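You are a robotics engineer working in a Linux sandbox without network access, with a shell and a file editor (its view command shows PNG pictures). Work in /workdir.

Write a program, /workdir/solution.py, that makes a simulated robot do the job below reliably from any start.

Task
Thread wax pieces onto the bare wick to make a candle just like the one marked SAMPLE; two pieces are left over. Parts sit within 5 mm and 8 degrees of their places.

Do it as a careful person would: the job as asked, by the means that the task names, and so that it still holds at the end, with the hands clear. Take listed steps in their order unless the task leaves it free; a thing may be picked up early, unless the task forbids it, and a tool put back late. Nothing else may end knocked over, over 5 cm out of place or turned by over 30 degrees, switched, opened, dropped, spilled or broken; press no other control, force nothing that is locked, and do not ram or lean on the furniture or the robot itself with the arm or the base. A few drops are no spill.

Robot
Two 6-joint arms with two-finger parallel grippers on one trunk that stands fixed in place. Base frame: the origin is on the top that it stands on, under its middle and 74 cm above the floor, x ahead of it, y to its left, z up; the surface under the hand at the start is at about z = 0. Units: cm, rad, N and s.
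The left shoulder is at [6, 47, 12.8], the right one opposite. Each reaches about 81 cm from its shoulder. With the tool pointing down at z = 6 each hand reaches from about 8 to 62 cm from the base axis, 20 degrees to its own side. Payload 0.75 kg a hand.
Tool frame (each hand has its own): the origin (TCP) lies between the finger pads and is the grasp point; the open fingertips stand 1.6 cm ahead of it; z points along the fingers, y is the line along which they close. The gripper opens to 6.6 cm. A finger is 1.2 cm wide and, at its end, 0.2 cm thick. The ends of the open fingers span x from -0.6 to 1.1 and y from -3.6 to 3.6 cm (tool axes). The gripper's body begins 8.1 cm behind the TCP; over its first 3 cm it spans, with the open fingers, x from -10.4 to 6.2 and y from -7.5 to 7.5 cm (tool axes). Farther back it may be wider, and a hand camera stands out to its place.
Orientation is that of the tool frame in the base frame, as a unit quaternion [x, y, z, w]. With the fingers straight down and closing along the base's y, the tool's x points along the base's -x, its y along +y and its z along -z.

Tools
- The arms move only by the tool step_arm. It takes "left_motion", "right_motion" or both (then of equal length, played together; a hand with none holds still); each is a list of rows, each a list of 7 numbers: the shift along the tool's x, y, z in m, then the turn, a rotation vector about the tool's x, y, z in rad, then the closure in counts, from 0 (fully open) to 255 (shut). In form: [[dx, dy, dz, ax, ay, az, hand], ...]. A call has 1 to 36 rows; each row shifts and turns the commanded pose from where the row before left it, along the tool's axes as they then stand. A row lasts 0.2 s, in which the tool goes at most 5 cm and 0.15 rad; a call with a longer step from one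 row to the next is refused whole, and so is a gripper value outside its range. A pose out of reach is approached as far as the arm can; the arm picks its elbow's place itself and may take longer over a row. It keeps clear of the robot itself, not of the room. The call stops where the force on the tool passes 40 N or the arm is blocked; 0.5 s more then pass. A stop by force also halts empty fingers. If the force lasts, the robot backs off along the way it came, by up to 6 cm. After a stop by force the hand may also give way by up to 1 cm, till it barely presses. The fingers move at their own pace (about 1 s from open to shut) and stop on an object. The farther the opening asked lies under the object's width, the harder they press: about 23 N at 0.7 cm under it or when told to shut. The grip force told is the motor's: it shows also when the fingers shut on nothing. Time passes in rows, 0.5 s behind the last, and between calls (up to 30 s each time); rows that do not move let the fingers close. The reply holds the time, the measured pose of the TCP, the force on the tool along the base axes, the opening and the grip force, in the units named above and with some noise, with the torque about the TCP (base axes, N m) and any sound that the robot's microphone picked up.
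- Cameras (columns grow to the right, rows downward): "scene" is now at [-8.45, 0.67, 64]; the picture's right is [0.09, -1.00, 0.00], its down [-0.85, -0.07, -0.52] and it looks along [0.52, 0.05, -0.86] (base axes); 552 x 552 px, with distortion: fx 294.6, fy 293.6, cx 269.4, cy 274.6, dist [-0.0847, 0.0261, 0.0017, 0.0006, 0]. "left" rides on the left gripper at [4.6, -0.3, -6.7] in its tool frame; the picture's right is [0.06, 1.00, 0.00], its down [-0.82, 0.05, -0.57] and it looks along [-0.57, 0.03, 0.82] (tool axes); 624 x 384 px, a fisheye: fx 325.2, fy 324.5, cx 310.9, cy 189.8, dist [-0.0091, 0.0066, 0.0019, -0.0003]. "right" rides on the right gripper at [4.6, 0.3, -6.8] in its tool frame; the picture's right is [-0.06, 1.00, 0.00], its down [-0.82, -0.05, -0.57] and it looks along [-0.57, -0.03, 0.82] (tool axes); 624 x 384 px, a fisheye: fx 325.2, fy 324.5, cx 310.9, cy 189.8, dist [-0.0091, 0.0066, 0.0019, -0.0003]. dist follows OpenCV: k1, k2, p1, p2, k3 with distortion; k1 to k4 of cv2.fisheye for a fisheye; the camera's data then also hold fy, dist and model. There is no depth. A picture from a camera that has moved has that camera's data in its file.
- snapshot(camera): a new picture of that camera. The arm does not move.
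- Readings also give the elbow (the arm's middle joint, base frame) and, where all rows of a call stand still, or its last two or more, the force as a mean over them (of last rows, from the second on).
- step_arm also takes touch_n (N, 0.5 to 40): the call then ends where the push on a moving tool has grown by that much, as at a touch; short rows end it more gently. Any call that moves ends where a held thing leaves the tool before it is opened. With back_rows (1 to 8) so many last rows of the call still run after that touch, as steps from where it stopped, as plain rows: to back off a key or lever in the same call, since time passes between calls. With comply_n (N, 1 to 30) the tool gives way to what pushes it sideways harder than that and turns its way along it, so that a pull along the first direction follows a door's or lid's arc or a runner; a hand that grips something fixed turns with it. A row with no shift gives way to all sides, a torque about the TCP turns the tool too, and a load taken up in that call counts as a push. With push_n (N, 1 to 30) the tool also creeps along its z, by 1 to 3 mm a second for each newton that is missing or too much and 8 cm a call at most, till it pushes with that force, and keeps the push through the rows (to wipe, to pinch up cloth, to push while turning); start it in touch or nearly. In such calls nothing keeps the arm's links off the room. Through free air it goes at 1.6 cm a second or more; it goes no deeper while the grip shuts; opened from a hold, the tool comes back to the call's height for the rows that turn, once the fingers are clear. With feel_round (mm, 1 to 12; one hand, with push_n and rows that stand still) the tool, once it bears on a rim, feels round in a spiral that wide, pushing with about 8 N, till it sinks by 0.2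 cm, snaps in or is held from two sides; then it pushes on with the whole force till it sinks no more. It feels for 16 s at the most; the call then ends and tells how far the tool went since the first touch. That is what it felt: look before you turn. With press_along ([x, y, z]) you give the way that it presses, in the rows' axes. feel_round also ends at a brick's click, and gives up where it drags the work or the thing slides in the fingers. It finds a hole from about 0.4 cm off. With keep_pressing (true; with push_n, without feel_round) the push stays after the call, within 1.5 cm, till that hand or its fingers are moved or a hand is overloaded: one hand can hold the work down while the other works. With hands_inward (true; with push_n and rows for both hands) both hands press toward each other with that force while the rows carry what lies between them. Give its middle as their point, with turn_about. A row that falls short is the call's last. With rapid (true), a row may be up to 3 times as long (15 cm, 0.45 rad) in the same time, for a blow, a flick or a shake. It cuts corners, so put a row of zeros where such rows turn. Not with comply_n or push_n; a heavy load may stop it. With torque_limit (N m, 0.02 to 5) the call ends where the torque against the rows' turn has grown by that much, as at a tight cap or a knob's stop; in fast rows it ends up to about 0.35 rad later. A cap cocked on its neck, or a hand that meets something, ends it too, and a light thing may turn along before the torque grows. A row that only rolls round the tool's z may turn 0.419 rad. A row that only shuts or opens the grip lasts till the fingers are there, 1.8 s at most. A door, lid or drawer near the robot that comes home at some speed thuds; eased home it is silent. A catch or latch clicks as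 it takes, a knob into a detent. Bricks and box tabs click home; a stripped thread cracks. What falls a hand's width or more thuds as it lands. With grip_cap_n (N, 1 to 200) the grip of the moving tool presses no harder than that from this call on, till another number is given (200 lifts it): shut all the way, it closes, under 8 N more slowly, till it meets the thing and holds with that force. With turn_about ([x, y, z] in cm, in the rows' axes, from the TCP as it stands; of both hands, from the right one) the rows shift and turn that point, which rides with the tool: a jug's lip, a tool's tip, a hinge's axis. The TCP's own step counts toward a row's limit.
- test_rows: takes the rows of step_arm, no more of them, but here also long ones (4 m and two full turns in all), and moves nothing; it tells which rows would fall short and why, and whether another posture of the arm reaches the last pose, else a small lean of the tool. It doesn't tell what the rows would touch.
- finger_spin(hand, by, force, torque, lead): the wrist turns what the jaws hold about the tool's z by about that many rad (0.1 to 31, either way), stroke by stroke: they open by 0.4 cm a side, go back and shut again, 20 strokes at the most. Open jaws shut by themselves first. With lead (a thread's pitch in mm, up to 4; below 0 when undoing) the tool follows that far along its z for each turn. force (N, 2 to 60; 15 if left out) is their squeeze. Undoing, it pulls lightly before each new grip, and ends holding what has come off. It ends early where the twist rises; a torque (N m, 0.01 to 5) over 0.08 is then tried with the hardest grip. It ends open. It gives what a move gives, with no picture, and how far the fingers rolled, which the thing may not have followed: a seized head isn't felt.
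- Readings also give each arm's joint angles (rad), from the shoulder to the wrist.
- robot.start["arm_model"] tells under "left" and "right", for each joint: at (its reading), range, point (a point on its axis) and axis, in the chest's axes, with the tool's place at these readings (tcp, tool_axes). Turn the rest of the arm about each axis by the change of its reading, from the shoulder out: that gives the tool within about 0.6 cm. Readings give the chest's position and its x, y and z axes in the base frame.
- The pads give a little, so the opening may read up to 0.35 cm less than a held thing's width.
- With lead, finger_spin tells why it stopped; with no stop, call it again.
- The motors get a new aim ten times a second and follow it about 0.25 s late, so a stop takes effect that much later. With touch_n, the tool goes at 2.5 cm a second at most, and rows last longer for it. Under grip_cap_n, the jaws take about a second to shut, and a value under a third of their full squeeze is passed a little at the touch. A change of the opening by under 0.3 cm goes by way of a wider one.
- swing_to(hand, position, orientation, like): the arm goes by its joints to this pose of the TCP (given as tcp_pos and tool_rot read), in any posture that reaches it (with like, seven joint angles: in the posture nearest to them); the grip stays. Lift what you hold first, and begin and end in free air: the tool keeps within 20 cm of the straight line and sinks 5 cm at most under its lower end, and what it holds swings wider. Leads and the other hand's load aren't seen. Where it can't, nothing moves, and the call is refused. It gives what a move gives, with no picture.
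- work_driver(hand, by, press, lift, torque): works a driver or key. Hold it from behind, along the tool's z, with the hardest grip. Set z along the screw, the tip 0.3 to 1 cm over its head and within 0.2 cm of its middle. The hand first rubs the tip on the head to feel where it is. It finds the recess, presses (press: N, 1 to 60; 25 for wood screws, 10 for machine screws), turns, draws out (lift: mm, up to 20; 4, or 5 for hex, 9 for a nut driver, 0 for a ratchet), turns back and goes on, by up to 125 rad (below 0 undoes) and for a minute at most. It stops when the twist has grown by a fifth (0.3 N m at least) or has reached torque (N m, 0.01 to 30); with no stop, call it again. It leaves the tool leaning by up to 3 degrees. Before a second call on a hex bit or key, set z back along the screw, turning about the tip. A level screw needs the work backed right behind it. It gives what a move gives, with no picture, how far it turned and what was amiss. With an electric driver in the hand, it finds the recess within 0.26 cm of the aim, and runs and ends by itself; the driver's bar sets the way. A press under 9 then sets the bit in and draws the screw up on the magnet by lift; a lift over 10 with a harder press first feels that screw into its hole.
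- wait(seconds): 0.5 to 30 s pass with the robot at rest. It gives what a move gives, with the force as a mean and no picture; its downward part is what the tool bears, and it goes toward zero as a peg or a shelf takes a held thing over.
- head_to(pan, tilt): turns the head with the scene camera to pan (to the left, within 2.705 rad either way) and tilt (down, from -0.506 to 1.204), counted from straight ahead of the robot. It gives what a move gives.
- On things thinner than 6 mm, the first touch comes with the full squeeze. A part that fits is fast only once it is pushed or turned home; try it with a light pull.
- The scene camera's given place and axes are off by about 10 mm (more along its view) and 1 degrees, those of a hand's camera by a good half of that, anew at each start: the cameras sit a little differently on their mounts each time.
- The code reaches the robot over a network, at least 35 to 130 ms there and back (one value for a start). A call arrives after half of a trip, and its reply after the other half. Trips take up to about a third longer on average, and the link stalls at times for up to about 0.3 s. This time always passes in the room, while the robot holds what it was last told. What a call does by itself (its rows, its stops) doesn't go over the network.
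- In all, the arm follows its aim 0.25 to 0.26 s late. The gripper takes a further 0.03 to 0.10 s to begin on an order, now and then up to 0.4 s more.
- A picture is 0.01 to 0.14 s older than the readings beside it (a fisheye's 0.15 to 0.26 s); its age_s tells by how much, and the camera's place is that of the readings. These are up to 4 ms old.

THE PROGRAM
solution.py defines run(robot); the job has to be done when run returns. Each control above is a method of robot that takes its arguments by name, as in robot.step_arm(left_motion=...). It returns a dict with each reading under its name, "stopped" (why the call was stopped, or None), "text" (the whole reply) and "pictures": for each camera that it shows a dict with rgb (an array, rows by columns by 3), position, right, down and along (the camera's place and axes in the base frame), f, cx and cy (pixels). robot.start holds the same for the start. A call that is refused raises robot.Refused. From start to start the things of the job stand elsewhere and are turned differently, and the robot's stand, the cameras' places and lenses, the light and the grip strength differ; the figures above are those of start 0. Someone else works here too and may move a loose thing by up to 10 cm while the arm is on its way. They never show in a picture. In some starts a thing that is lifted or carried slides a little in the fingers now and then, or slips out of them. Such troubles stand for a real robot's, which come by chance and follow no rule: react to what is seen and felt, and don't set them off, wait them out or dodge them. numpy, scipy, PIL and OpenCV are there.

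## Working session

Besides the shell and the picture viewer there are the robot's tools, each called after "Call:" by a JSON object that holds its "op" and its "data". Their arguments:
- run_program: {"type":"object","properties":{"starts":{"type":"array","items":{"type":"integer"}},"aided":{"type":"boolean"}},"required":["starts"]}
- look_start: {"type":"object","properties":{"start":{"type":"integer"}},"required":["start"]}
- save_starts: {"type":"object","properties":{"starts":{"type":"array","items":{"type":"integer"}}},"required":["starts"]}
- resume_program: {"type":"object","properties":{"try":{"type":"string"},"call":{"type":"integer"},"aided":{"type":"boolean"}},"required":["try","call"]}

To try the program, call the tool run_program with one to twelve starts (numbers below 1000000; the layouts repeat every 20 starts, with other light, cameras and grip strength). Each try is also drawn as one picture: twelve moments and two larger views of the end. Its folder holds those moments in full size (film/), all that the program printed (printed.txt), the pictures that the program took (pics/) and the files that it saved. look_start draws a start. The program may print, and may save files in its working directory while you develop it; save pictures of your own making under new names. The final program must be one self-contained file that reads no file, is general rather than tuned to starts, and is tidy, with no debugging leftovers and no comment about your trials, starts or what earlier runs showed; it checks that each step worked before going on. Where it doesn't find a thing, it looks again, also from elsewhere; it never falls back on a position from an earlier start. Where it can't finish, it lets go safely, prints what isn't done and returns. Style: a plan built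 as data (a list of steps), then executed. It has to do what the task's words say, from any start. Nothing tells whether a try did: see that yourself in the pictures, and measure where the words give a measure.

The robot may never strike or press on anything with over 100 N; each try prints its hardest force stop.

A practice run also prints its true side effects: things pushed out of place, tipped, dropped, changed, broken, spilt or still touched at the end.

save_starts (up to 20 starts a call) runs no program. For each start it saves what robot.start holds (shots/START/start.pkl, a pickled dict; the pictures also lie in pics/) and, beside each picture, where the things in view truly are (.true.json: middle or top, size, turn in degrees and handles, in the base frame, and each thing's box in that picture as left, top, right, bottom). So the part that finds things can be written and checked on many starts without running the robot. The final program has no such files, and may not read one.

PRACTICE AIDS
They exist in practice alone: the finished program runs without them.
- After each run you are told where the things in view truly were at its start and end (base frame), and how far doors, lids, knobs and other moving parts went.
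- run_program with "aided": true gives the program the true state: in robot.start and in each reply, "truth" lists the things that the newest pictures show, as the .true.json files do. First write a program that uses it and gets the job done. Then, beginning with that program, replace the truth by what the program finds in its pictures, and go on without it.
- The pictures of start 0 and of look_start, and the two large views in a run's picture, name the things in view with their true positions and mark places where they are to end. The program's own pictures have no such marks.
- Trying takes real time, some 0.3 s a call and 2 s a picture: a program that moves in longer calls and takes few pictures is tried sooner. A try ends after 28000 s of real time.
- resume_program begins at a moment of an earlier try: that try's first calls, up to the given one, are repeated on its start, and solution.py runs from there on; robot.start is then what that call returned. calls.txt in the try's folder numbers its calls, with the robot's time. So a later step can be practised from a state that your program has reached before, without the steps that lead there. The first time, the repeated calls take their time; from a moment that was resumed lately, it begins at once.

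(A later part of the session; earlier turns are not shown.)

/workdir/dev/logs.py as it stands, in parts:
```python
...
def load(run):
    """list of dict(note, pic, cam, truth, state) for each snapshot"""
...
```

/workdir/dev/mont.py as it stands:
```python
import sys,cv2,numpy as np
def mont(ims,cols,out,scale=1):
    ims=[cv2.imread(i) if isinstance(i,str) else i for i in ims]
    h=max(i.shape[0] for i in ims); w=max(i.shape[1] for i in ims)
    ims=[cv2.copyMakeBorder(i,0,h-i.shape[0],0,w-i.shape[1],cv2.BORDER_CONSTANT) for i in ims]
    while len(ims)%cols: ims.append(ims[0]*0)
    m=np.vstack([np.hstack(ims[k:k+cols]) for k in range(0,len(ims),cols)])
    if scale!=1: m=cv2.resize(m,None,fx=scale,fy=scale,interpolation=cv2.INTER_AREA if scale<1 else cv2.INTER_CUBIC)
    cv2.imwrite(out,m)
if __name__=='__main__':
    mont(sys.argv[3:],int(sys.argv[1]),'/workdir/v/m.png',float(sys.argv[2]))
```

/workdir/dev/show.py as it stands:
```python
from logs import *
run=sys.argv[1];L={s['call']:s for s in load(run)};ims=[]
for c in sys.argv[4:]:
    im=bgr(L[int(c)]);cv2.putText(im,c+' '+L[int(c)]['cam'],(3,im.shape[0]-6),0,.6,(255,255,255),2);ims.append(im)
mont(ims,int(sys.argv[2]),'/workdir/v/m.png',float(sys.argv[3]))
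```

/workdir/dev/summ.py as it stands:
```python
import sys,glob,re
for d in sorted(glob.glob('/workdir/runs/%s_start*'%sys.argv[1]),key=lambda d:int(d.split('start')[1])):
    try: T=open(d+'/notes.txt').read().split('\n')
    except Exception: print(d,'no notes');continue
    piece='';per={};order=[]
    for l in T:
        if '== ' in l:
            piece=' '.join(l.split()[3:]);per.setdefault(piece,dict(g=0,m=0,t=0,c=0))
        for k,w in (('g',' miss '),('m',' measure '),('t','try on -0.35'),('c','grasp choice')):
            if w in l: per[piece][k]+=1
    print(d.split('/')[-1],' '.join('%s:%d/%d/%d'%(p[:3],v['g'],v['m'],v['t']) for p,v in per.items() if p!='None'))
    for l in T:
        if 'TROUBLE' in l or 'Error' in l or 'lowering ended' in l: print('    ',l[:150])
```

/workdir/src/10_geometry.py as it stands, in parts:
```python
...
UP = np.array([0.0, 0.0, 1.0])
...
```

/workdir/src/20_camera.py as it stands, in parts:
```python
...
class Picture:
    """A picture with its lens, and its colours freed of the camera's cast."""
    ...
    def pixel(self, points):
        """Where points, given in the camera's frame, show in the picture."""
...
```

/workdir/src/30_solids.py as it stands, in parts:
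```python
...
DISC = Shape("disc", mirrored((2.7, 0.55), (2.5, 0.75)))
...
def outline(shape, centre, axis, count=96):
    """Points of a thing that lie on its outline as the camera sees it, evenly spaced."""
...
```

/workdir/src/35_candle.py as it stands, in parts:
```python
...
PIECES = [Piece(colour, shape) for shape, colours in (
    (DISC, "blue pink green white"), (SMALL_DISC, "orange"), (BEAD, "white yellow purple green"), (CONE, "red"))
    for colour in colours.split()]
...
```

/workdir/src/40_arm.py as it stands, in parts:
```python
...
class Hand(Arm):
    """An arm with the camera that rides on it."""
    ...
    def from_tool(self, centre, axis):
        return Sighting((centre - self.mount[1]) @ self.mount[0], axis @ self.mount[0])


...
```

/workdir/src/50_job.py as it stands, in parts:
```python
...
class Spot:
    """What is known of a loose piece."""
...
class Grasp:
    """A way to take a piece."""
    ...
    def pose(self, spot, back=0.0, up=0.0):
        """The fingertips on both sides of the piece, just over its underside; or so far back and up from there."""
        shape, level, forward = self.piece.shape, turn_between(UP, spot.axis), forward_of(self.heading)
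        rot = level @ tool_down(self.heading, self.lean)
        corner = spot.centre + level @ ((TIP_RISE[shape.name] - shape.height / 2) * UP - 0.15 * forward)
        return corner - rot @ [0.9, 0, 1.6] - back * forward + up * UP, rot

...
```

```bash
cd /workdir; ls -d runs/016*; ls -la runs/016_start10 runs/016_start3 2>&1 | head -30; python3 dev/summ.py 016; grep -h "pin" runs/016_start3/notes.txt | grep -v pink; grep -h -o "creep \[[^]]*\]" runs/016_start3/notes.txt | awk 'NR%6==0' | tr '\n' ' '; grep "come down" runs/016_start3/notes.txt | awk 'NR%12==1' | cut -c1-100
```

```text
runs/016_start10
runs/016_start12
runs/016_start13
runs/016_start14
runs/016_start15
runs/016_start16
runs/016_start17
runs/016_start18
runs/016_start19
runs/016_start3
runs/016_start7
runs/016_start8
runs/016_start10:
total 124
drwxr-xr-x  4 agent agent  4096 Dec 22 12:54 .
drwxr-xr-x 51 agent agent  4096 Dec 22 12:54 ..
drwxr-xr-x  2 agent agent 20480 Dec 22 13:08 .link
drwxr-xr-x  2 agent agent 12288 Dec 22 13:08 pics
-rw-r--r--  1 agent agent   151 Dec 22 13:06 printed.txt
-rw-r--r--  1 agent agent 81769 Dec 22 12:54 solution.py

runs/016_start3:
total 108048
drwxr-xr-x  4 agent agent     4096 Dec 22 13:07 .
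drwxr-xr-x 51 agent agent     4096 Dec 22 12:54 ..
-rw-r--r--  1 agent agent     7178 Jan  1  1970 calls.txt
drwxr-xr-x  2 agent agent     4096 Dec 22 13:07 film
-rw-r--r--  1 agent agent  1134019 Jan  1  1970 film.png
-rw-r--r--  1 agent agent 30000000 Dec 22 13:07 log.00
-rw-r--r--  1 agent agent 30000000 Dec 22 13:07 log.01
-rw-r--r--  1 agent agent 30000000 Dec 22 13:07 log.02
-rw-r--r--  1 agent agent 19348704 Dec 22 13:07 log.03
-rw-r--r--  1 agent agent    27130 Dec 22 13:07 notes.txt
drwxr-xr-x  2 agent agent    12288 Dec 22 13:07 pics
-rw-r--r--  1 agent agent      125 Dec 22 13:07 printed.txt
-rw-r--r--  1 agent agent    81769 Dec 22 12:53 solution.py
016_start3 blu:1/4/1 whi:2/5/1 pin:1/4/1 yel:1/5/1 gre:1/4/1 pur:1/4/1 ora:1/5/1 red:1/4/1
       62 TROUBLE reach_for the white bead is not where it was
       77 TROUBLE reach_for the left arm does not reach that far
016_start7 blu:1/4/1 whi:1/4/1 pin:1/5/1 yel:1/6/1 gre:1/21/0
      204 TROUBLE thread the wick does not show under the piece
      220 TROUBLE thread the wick does not show under the piece
      236 TROUBLE thread the wick does not show under the piece
      252 TROUBLE thread the wick does not show under the piece
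      268 TROUBLE thread the wick does not show under the piece
      284 TROUBLE thread the wick does not show under the piece
      300 TROUBLE thread the wick does not show under the piece
      303 TROUBLE get_clear the left arm fell short (stopped in row 13 (left hand): the held thing left the tool; the commanded pose is now the measured on
016_start8 blu:1/4/1 whi:1/4/1 pin:1/4/1 yel:1/5/1 gre:1/4/1 pur:1/9/2 ora:1/5/1 red:1/5/1
      185 TROUBLE reach_for the green disc is not where it was
/workdir/runs/016_start10 no notes
/workdir/runs/016_start12 no notes
/workdir/runs/016_start13 no notes
/workdir/runs/016_start14 no notes
016_start15 blu:1/4/1 whi:1/4/1 pin:1/4/1 yel:1/4/1 gre:1/4/1 pur:1/4/1 ora:1/4/1 red:1/4/1
       65 TROUBLE reach_for the white bead is not where it was
016_start16 blu:1/4/1 whi:1/4/1 pin:1/4/1 yel:1/5/1 gre:1/5/1 pur:1/4/1 ora:1/4/1 red:1/4/1
/workdir/runs/016_start17 no notes
/workdir/runs/016_start18 no notes
016_start19 blu:1/5/1 whi:1/4/1 pin:1/4/1 yel:1/4/1 gre:1/4/1 pur:1/5/1 ora:1/5/1 red:1/4/1
   1   before pin left [-0.09  0.01 -0.06]
   2   pinned left [-0.07  0.12 -0.21] [-7.  1.  5.  3.  3. -6.]
   3   before pin right [-0.3   0.14 -0.04]
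   4   pinned right [-0.12  0.01 -0.24] [-3. -2.  6.  5.  3. -1.]
creep [-0.01  0.04  0.03] creep [ 0.15 -0.13  0.03] creep [ 0.15 -0.05 -0.01] creep [-0.07  0.04  0.04] creep [ 0.12 -0.09 -0.08]   30   come down 0 [ 0.15 -0.4  -0.45] lag [-3.  2. -1. -7.  0. 10.] [-1  1  1 -1 -1  1]
 124   come down 0 [-0.38  0.52 -1.3 ] lag [-3. -4. -8.  1.  1. -2.] [-1  1  1  1 -1 -1]
 211   come down 0 [ 0.19  0.25 -2.04] lag [ -6. -32. -15.   3.   1.  -5.] [-1 -1  1 -1 -1 -1]
 285   come down 0 [ 0.15  0.19 -1.88] lag [ -5. -33.  -7.  -1.  -6.  -4.] [-1 -1  1 -1 -1 -1]
```

```bash
cd /workdir && awk '/== take green/,0' runs/016_start7/notes.txt | grep -v "come down\|survey\|dishes\|travel\|==" | head -24 | cut -c1-220; awk '/== take green/,0' runs/016_start7/notes.txt | grep "  held" | cut -c1-100 | awk 'NR%4==0'
```

```text
 193   held 0.76 0.97 1.00 [ 0.61 -0.02  0.93] [-0.49 -0.01 -0.87] 5.29
 193   heading 5 depth 8.70 fall 0.30
 196   dish 0.75 0.91 [27.03  3.19  1.17] [ 0.02 -0.02  1.  ] wick 0.69
 197   held 0.95 0.92 1.00 [0.62 0.   0.98] [-0.48 -0.01 -0.88] 5.22
 198   measure 0.90 0.91 1.00 wick 0.55 0.00 rough [0.94 0.7  2.29] aside [ 0.5  -0.07] gap 2.81 tilt 0.18 creep [-0.12  0.04 -0.04] tip [27.4   3.53 17.84]
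 200   held 0.80 0.91 1.00 [ 0.62 -0.    0.97] [-0.49 -0.01 -0.87] 5.22
 201   measure 0.88 0.91 1.00 wick 0.52 0.00 rough [0.76 1.04 0.16] aside [0.35 0.16] gap 0.82 tilt 0.15 creep [-0.08  0.1   0.07] tip [27.36  3.57 17.73]
 203   held 0.94 0.91 1.00 [0.62 0.01 0.99] [-0.48 -0.01 -0.88] 5.22
 204   measure 0.89 0.91 0.96 wick 0.54 0.00 rough [0.46 0.76 1.43] aside [0.14 0.14] gap 1.88 tilt -0.17 creep [-0.12  0.04 -0.01] tip [27.37  3.43 17.83]
 204 TROUBLE thread the wick does not show under the piece
 208   held 0.94 0.95 1.00 [ 0.63 -0.    1.14] [-0.41 -0.01 -0.91] 5.17
 208   heading 5 depth 8.70 fall 0.30
 209   heading 5 depth 8.70 fall 0.30
 212   dish 0.72 0.91 [27.01  3.17  1.24] [ 0.02 -0.03  1.  ] wick 0.64
 213   held 0.86 0.91 1.00 [0.64 0.01 1.1 ] [-0.42 -0.01 -0.91] 5.17
 214   measure 0.89 0.91 1.00 wick 0.48 0.00 rough [0.6  0.35 2.51] aside [ 0.22 -0.24] gap 2.93 tilt 0.16 creep [-0.14  0.06 -0.05] tip [27.47  3.35 17.91]
 216   held 0.83 0.91 1.00 [0.65 0.01 1.09] [-0.43 -0.01 -0.9 ] 5.17
 217   measure 0.88 0.91 1.00 wick 0.48 0.00 rough [ 0.99  1.02 -0.02] aside [ 0.47 -0.03] gap 0.78 tilt -0.19 creep [-0.05  0.04  0.05] tip [27.4   3.48 17.84]
 219   held 0.80 0.91 1.00 [0.64 0.01 1.08] [-0.43 -0.02 -0.9 ] 5.17
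 220   measure 0.88 0.91 1.00 wick 0.51 0.00 rough [0.56 0.98 1.3 ] aside [0.09 0.1 ] gap 1.93 tilt -0.12 creep [-0.11  0.01  0.04] tip [27.37  3.42 17.89]
 220 TROUBLE thread the wick does not show under the piece
 224   held 0.94 0.96 1.00 [ 0.63 -0.01  1.14] [-0.41 -0.01 -0.91] 5.17
 224   heading 5 depth 8.70 fall 0.30
 225   heading 5 depth 8.70 fall 0.30
 203   held 0.94 0.91 1.00 [0.62 0.01 0.99] [-0.48 -0.01 -0.88] 5.22
 219   held 0.80 0.91 1.00 [0.64 0.01 1.08] [-0.43 -0.02 -0.9 ] 5.17
 235   held 0.91 0.91 1.00 [0.72 0.01 1.27] [-0.38 -0.01 -0.93] 5.17
 251   held 0.89 0.92 1.00 [0.77 0.01 1.42] [-0.34 -0.01 -0.94] 5.17
 267   held 0.88 0.92 1.00 [0.78 0.01 1.42] [-0.35 -0.01 -0.94] 5.17
 283   held 0.79 0.94 1.00 [0.89 0.01 1.71] [-0.29 -0.01 -0.96] 5.20
 299   held 0.68 0.96 1.00 [0.98 0.02 2.07] [-0.2  -0.01 -0.98] 5.17
```

```bash
cd /workdir && cat runs/016_start1[0248]/printed.txt; dmesg 2>/dev/null | tail -3; ls runs/016_start3/pics | head -5; cat runs/016_start3/pics/$(ls runs/016_start3/pics | grep json | sed -n 5p) | head -c 600; cd dev; python3 show.py 016_start7 3 0.8 197 200 203 154 157 160 2>&1 | tail -1;  grep " measure" ../runs/016_start7/notes.txt | head -19 | cut -c1-45 | tr '\n' ';'
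```

```text
reach_for: the yellow bead is not where it was
thread: the yellow bead is not between the fingers
reach_for: the orange small disc is not where it was
thread: the watching camera does not find the green disc
reach_for: the white bead is not where it was
thread: the watching camera does not find the orange small disc
000_left.json
000_left.png
000_right.json
000_right.png
000_scene.json
{"position": [22.15, 14.17, 33.5], "right": [0.8654, 0.5007, -0.0161], "down": [0.3213, -0.53, 0.7848], "along": [0.3845, -0.6843, -0.6196], "f": 325.2, "cx": 310.9, "cy": 189.8, "fy": 324.5, "dist": [-0.0091, 0.0066, 0.0019, -0.0003], "model": "fisheye", "age_s": 0.184}KeyError: 157
  43   measure 0.97 0.95 1.00 wick 0.62 0.73 ;  48   measure 0.95 0.95 1.00 wick 0.58 0.76 ;  51   measure 0.95 0.95 1.00 wick 0.57 0.78 ;  54   measure 0.95 0.94 1.00 wick 0.55 0.74 ;  81   measure 0.73 0.94 1.00 wick 0.43 0.52 ;  85   measure 0.71 0.94 1.00 wick 0.44 0.54 ;  88   measure 0.81 0.95 1.00 wick 0.49 0.54 ;  91   measure 0.88 0.97 1.00 wick 0.45 0.58 ; 116   measure 0.93 0.92 1.00 wick 0.57 0.58 ; 122   measure 0.92 0.93 1.00 wick 0.54 0.61 ; 125   measure 0.92 0.93 1.00 wick 0.54 0.65 ; 128   measure 0.92 0.93 1.00 wick 0.55 0.64 ; 131   measure 0.93 0.95 0.53 wick 0.56 0.78 ; 156   measure 0.63 0.84 1.00 wick 0.59 0.77 ; 161   measure 0.79 0.88 1.00 wick 0.56 0.76 ; 164   measure 0.83 0.84 1.00 wick 0.56 0.77 ; 167   measure 0.90 0.85 1.00 wick 0.54 0.77 ; 170   measure 0.86 0.86 1.00 wick 0.56 0.76 ; 173   measure 0.72 0.84 1.00 wick 0.57 0.75 ;
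```

```bash
cd /workdir/dev; python3 show.py 016_start7 3 0.8 197 200 203 155 160 121
```

```text
(no output)
```

View /workdir/v/m.png

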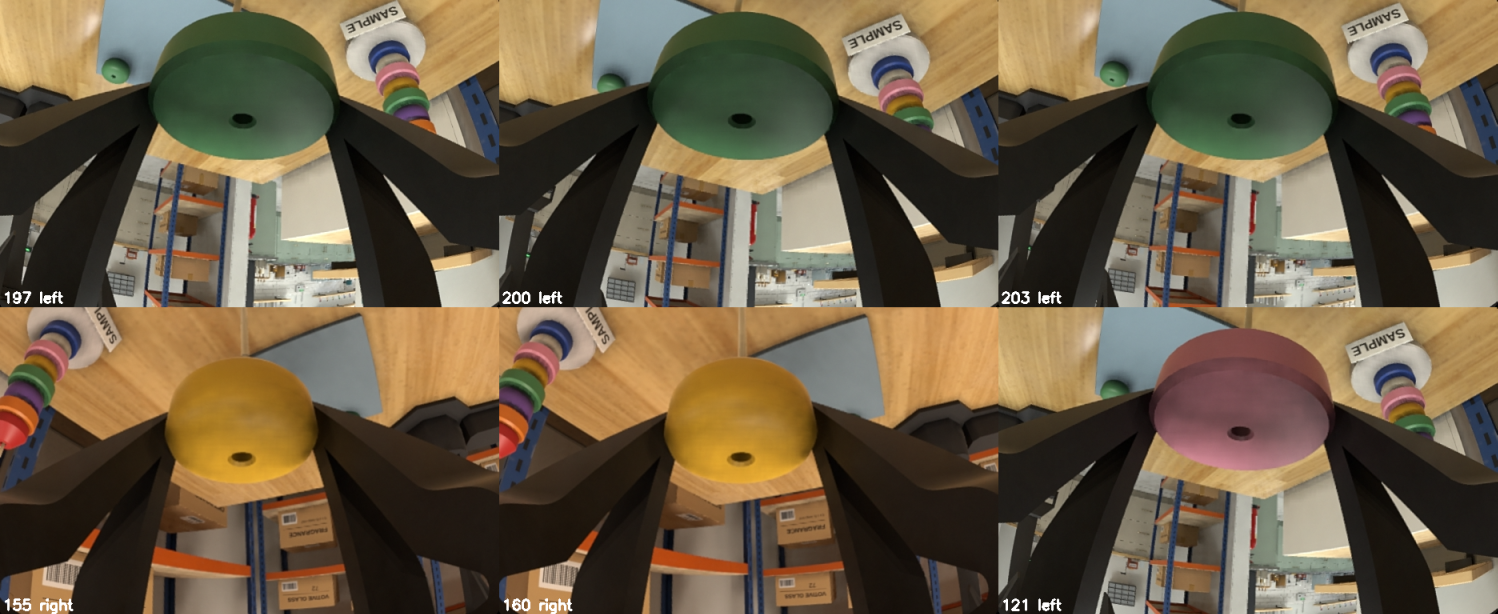

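```bash
cd /workdir/dev; ls ../runs/016_start3/pics | grep png | sed -n '3,8p' | tr '\n' ' '; head -8 ../runs/016_start3/calls.txt | tr '\n' ';'; echo; cat > t28.py <<'E'
from logs import *; from lib import *
O=[]
for k in range(60):
    st=pickle.load(open(f'/workdir/shots/{k}/start.pkl','rb'))
    class R: start=st
    for side in ('left','right'):
        h=Hand(R,side);P=Picture(st['pictures'][side]);row=[]
        for lean in (28,37,46):
            g=Grasp(PIECES[0],h,0,np.radians(lean));pos,rot=g.pose(Spot(np.zeros(3),UP,None))
            s=h.from_tool(-pos@rot,UP@rot);row.append(P.pixel(outline(DISC,s.centre,s.axis))[:,1].min())
        O.append(row+[h.mount[2]])
        if k==7: print(side,row)
O=np.array(O);print(np.percentile(O,[0,3,10,25,50,75,100],axis=0))
E
python3 t28.py; for a in 3:62 8:185 15:65; do grep -B7 -A7 "^ *${a#*:} TROUBLE" ../runs/016_start${a%:*}/notes.txt | grep "piece\|TROU\|choice" | cut -c1-120; done; grep -B9 "^ *77 TROUBLE" ../runs/016_start3/notes.txt | cut -c1-130; for s in 3 8 15; do grep survey ../runs/016_start$s/notes.txt | grep -o "white bead [^]]*\]\|green disc [^]]*\]" | sort | uniq -c | tr '\n' ' '; echo; done
```

```text
000_scene.png 006_scene.png 008_left.png 011_left.png 013_left.png 016_right.png 1 3.6 s step_arm;2 4.5 s swing_to;3 7.5 s step_arm;4 8.4 s swing_to;5 8.6 s snapshot;6 13.1 s step_arm;7 13.3 s snapshot;8 15.3 s step_arm;
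left [np.float64(18.551526369537413), np.float64(31.315173594788263), np.float64(44.9441050383401)]
right [np.float64(40.745893352145174), np.float64(53.53779544561607), np.float64(67.3716624708403)]
[[ 13.6   26.33  40.3    0.76]
 [ 24.52  37.93  52.11   0.86]
 [ 39.59  52.32  64.83   0.92]
 [ 45.96  58.5   71.67   0.96]
 [ 59.83  70.44  83.55   0.99]
 [ 73.64  84.37  97.57   1.  ]
 [ 99.52 110.63 123.84   1.  ]]
  59   grasp choice left cost 2.51 swing 0.00 lean 28.00
  62   piece 0.56 1.00 1.00 [45.17 -2.8  -1.11] [ 0.17 -0.02  0.99]
  62 TROUBLE reach_for the white bead is not where it was
  64   grasp choice left cost 3.03 swing -30.00 lean 28.00
 179   grasp choice left cost 2.10 swing -60.00 lean 28.00
 182   piece 0.97 0.93 1.00 [28.93 41.11  0.43] [-0.01 -0.01  1.  ]
 182   grasp choice left cost 1.07 swing -56.67 lean 28.00
 185   piece 0.00 0.00 1.00 [28.93 41.11  0.43] [-0.01 -0.01  1.  ]
 185 TROUBLE reach_for the green disc is not where it was
 187   grasp choice left cost 2.48 swing 90.00 lean 28.00
  59   grasp choice left cost 2.39 swing -45.00 lean 28.00
  62   piece 0.88 0.86 1.00 [12.34 10.35  0.51] [-0.05 -0.03  1.  ]
  62   grasp choice left cost 1.36 swing -45.57 lean 28.00
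  65   piece 0.38 0.95 0.00 [15.17  7.64 -1.41] [ 0.11 -0.47  0.88]
  65 TROUBLE reach_for the white bead is not where it was
  67   grasp choice left cost 2.18 swing 45.00 lean 28.00
  67   piece 0.78 0.89 1.00 [43.99 -1.97  0.4 ] [ 0.   -0.06  1.  ]
  67   grasp choice left cost 3.68 swing -30.00 lean 37.00
  68   travel left [42.69  7.51  9.59] gap 11.22 1
  70   piece 0.76 0.83 1.00 [43.82 -2.27  0.42] [-0.   -0.05  1.  ]
  72   piece 0.70 0.82 1.00 [44.12 -2.29  0.55] [ 0.02 -0.05  1.  ]
  73   come down 0 [-0.09  0.51 -1.85] lag [ -3. -12.  -3.   1.  -0.  -4.] [-1  1  1  1 -1 -1]
  74   come down 1 [-0.03  0.1   0.01] lag [ -3. -10.  -5.   5.  -2.  -1.] [-1  1  1  1 -1 -1]
  76   piece 0.56 0.91 0.00 [44.3  -2.34  0.45] [ 0.07 -0.64  0.76]
  76   miss -1.08 -0.14 0.16
  77 TROUBLE reach_for the left arm does not reach that far
      7 green disc [ 5. 22.]       1 green disc [ 6. 22.]       4 white bead [44. -1.]       1 white bead [45. -1.] 
      1 green disc [26. 49.]       1 green disc [28. 43.]       5 green disc [29. 42.]       1 white bead [ 3. 30.]       2 white bead [ 4. 29.] 
      1 green disc [20. 44.]       6 green disc [21. 41.]       1 white bead [ 7. 14.]       1 white bead [11. 12.]       2 white bead [12.  9.] 
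```

```bash
cd /workdir; ls -la; wc -l src/*; cat dev/build.sh; cat dev/rec.py; cat dev/logs.py; cat dev/lib.py
```

```text
total 124
drwxr-xr-x 11 agent agent  4096 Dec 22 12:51 .
drwxr-xr-x 22 root  root   4096 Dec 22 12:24 ..
drwxr-xr-x  2 agent agent  4096 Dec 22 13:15 dev
drwxr-xr-x  2 agent agent  4096 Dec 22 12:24 pics
drwxr-xr-x 51 agent agent  4096 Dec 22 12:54 runs
drwxr-xr-x 62 agent agent  4096 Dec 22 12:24 shots
-rw-r--r--  1 agent agent 81769 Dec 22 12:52 solution.py
drwxr-xr-x  2 agent agent  4096 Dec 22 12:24 src
drwxr-xr-x  2 agent agent  4096 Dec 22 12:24 src_old1
drwxr-xr-x  2 agent agent  4096 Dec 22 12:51 src_old2
drwxr-xr-x  3 agent agent  4096 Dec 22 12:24 start0
drwxr-xr-x  2 agent agent  4096 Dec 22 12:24 v
   53 src/10_geometry.py
  122 src/20_camera.py
  262 src/30_solids.py
  235 src/35_candle.py
  240 src/40_arm.py
  610 src/50_job.py
   79 src/60_plan.py
 1601 total
#!/bin/bash
# build.sh [extra run file]: development build with the recorder
cd /workdir
cat src/*.py $1 dev/rec.py > solution.py && python3 -c "import ast;ast.parse(open('solution.py').read())"


import pickle as _pickle, time as _time
np.set_printoptions(suppress=True, linewidth=250, precision=2)
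_LOG = []
_TXT = []


def note(*parts):
    text = " ".join("%.2f" % p if isinstance(p, (float, np.floating)) else str(p) for p in parts)
    _TXT.append("%4d %s" % (sum(e[0] != 'note' for e in _LOG) - 1, text))
    _LOG.append(('note', {'text': text}, None))


class Recorder:
    def __init__(self, robot):
        self._r = robot; self.start = robot.start; self.Refused = robot.Refused; _LOG.clear(); _TXT.clear(); _LOG.append(('start', {}, robot.start))
    def __getattr__(self, name):
        f = getattr(self._r, name)
        def call(**kw):
            r = f(**kw)
            _LOG.append((name, kw, r))
            return r
        return call


_run = run


def run(robot):
    try:
        _run(Recorder(robot))
    except Exception:
        import traceback
        note(traceback.format_exc()); print(traceback.format_exc()[-600:])
    finally:
        blob = _pickle.dumps(_LOG)
        for k in range(0, len(blob), 30000000):
            open('log.%02d' % (k // 30000000), 'wb').write(blob[k:k + 30000000])
        open('notes.txt', 'w').write("\n".join(_TXT) + "\n")
import pickle,numpy as np,cv2,glob,sys,json
from mont import mont
def raw(run):
    return pickle.loads(b''.join(open(f,'rb').read() for f in sorted(glob.glob(f'/workdir/runs/{run}/log.*'))))
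def load(run):
    """list of dict(note, pic, cam, truth, state) for each snapshot"""
    log=raw(run)
    out=[];note={};state=log[0][2];n=0
    for name,kw,r in log[1:]:
        if name=='note':
            note=kw
            if out and out[-1]['call']==n and 'text' in kw: out[-1]['after'].append(kw['text'].strip())
            continue
        n+=1
        if name=='snapshot':
            out.append(dict(note=note,call=n,after=[],cam=kw['camera'],pic=r['pictures'][kw['camera']],truth={o['name']:o for o in r.get('truth',[])},state=state,start=log[0][2],run=run))
        elif r is not None and 'left_tcp_pos' in r: state=r
    return out
def calls(run): return [e for e in raw(run) if e[0]!='note']
def bgr(s): return np.ascontiguousarray(s['pic']['rgb'][:,:,::-1])
def truth_of(start,cam='scene'):
    T={}
    for f in glob.glob(f'/workdir/shots/{start}/pics/*.true.json'):
        d=json.load(open(f))
        for o in (d if isinstance(d,list) else d.get('things',d.get('truth',[]))): T[o['name']]=o
    return T
import glob as _g
for _f in sorted(_g.glob('/workdir/src/*.py')):
    exec(compile(open(_f).read(), _f, 'exec'))
np.set_printoptions(suppress=True,linewidth=200,precision=2)
def shape_of(name):
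    if 'dish' in name: return DISH
    return SMALL_DISC if 'orange' in name else {'disc':DISC,'bead':BEAD,'cone':CONE}[name.split()[2]]
def draw(im,P,shape,s,k=1,col=(0,255,0)):
    for p in P.pixel(outline(shape,s.centre,s.axis,60)):
        cv2.circle(im,(int((p[0]+.5)*k),int((p[1]+.5)*k)),1,col,-1)
    p=P.pixel(s.centre+s.axis*shape.height/2);cv2.circle(im,(int((p[0]+.5)*k),int((p[1]+.5)*k)),2,(0,255,255),-1)
def crop(P,shape,s,size=220,txt='',col=(0,255,0)):
    px=P.pixel(outline(shape,s.centre,s.axis,60));m=px.mean(0);h=np.abs(px-m).max()*1.25;k=size/2/h
    M=np.array([[k,0,size/2-k*m[0]],[0,k,size/2-k*m[1]]])
    im=cv2.warpAffine(P.rgb[:,:,::-1].astype(np.uint8),M,(size,size),flags=cv2.INTER_CUBIC)
    for p in px: cv2.circle(im,tuple((M@[*p,1]).round().astype(int)),1,col,-1)
    cv2.circle(im,tuple((M@[*P.pixel(s.centre+s.axis*shape.height/2),1]).round().astype(int)),2,(0,255,255),-1)
    cv2.putText(im,txt,(2,12),0,.42,(255,255,255))
    return im
_M={}
def mount_of(start,side):
    key=(id(start),side)
    if key not in _M:
        class R: pass
        R.start=start
        a=Arm(R,side);P=Picture(start['pictures'][side])
        Rn=a.rot_at.T@P.rot;tn=a.rot_at.T@(P.pos-a.tcp_at)
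        _M[key]=(Rn,tn,*fit_mount(P,Rn,tn)[:2],P.cast)
    return _M[key]
def hand_picture(s):
    Rn,tn,Rm,tm,cast=mount_of(s['start'],s['cam'])
    P=Picture(s['pic'],cast);Rt=P.rot@Rn.T;pt=P.pos-Rt@tn
    P.rot=Rt@Rm;P.pos=pt+Rt@tm;P.tool=(Rt,pt)
    return P
def note(*a): print(*['%.2f'%p if isinstance(p,(float,np.floating)) else p for p in a])
```

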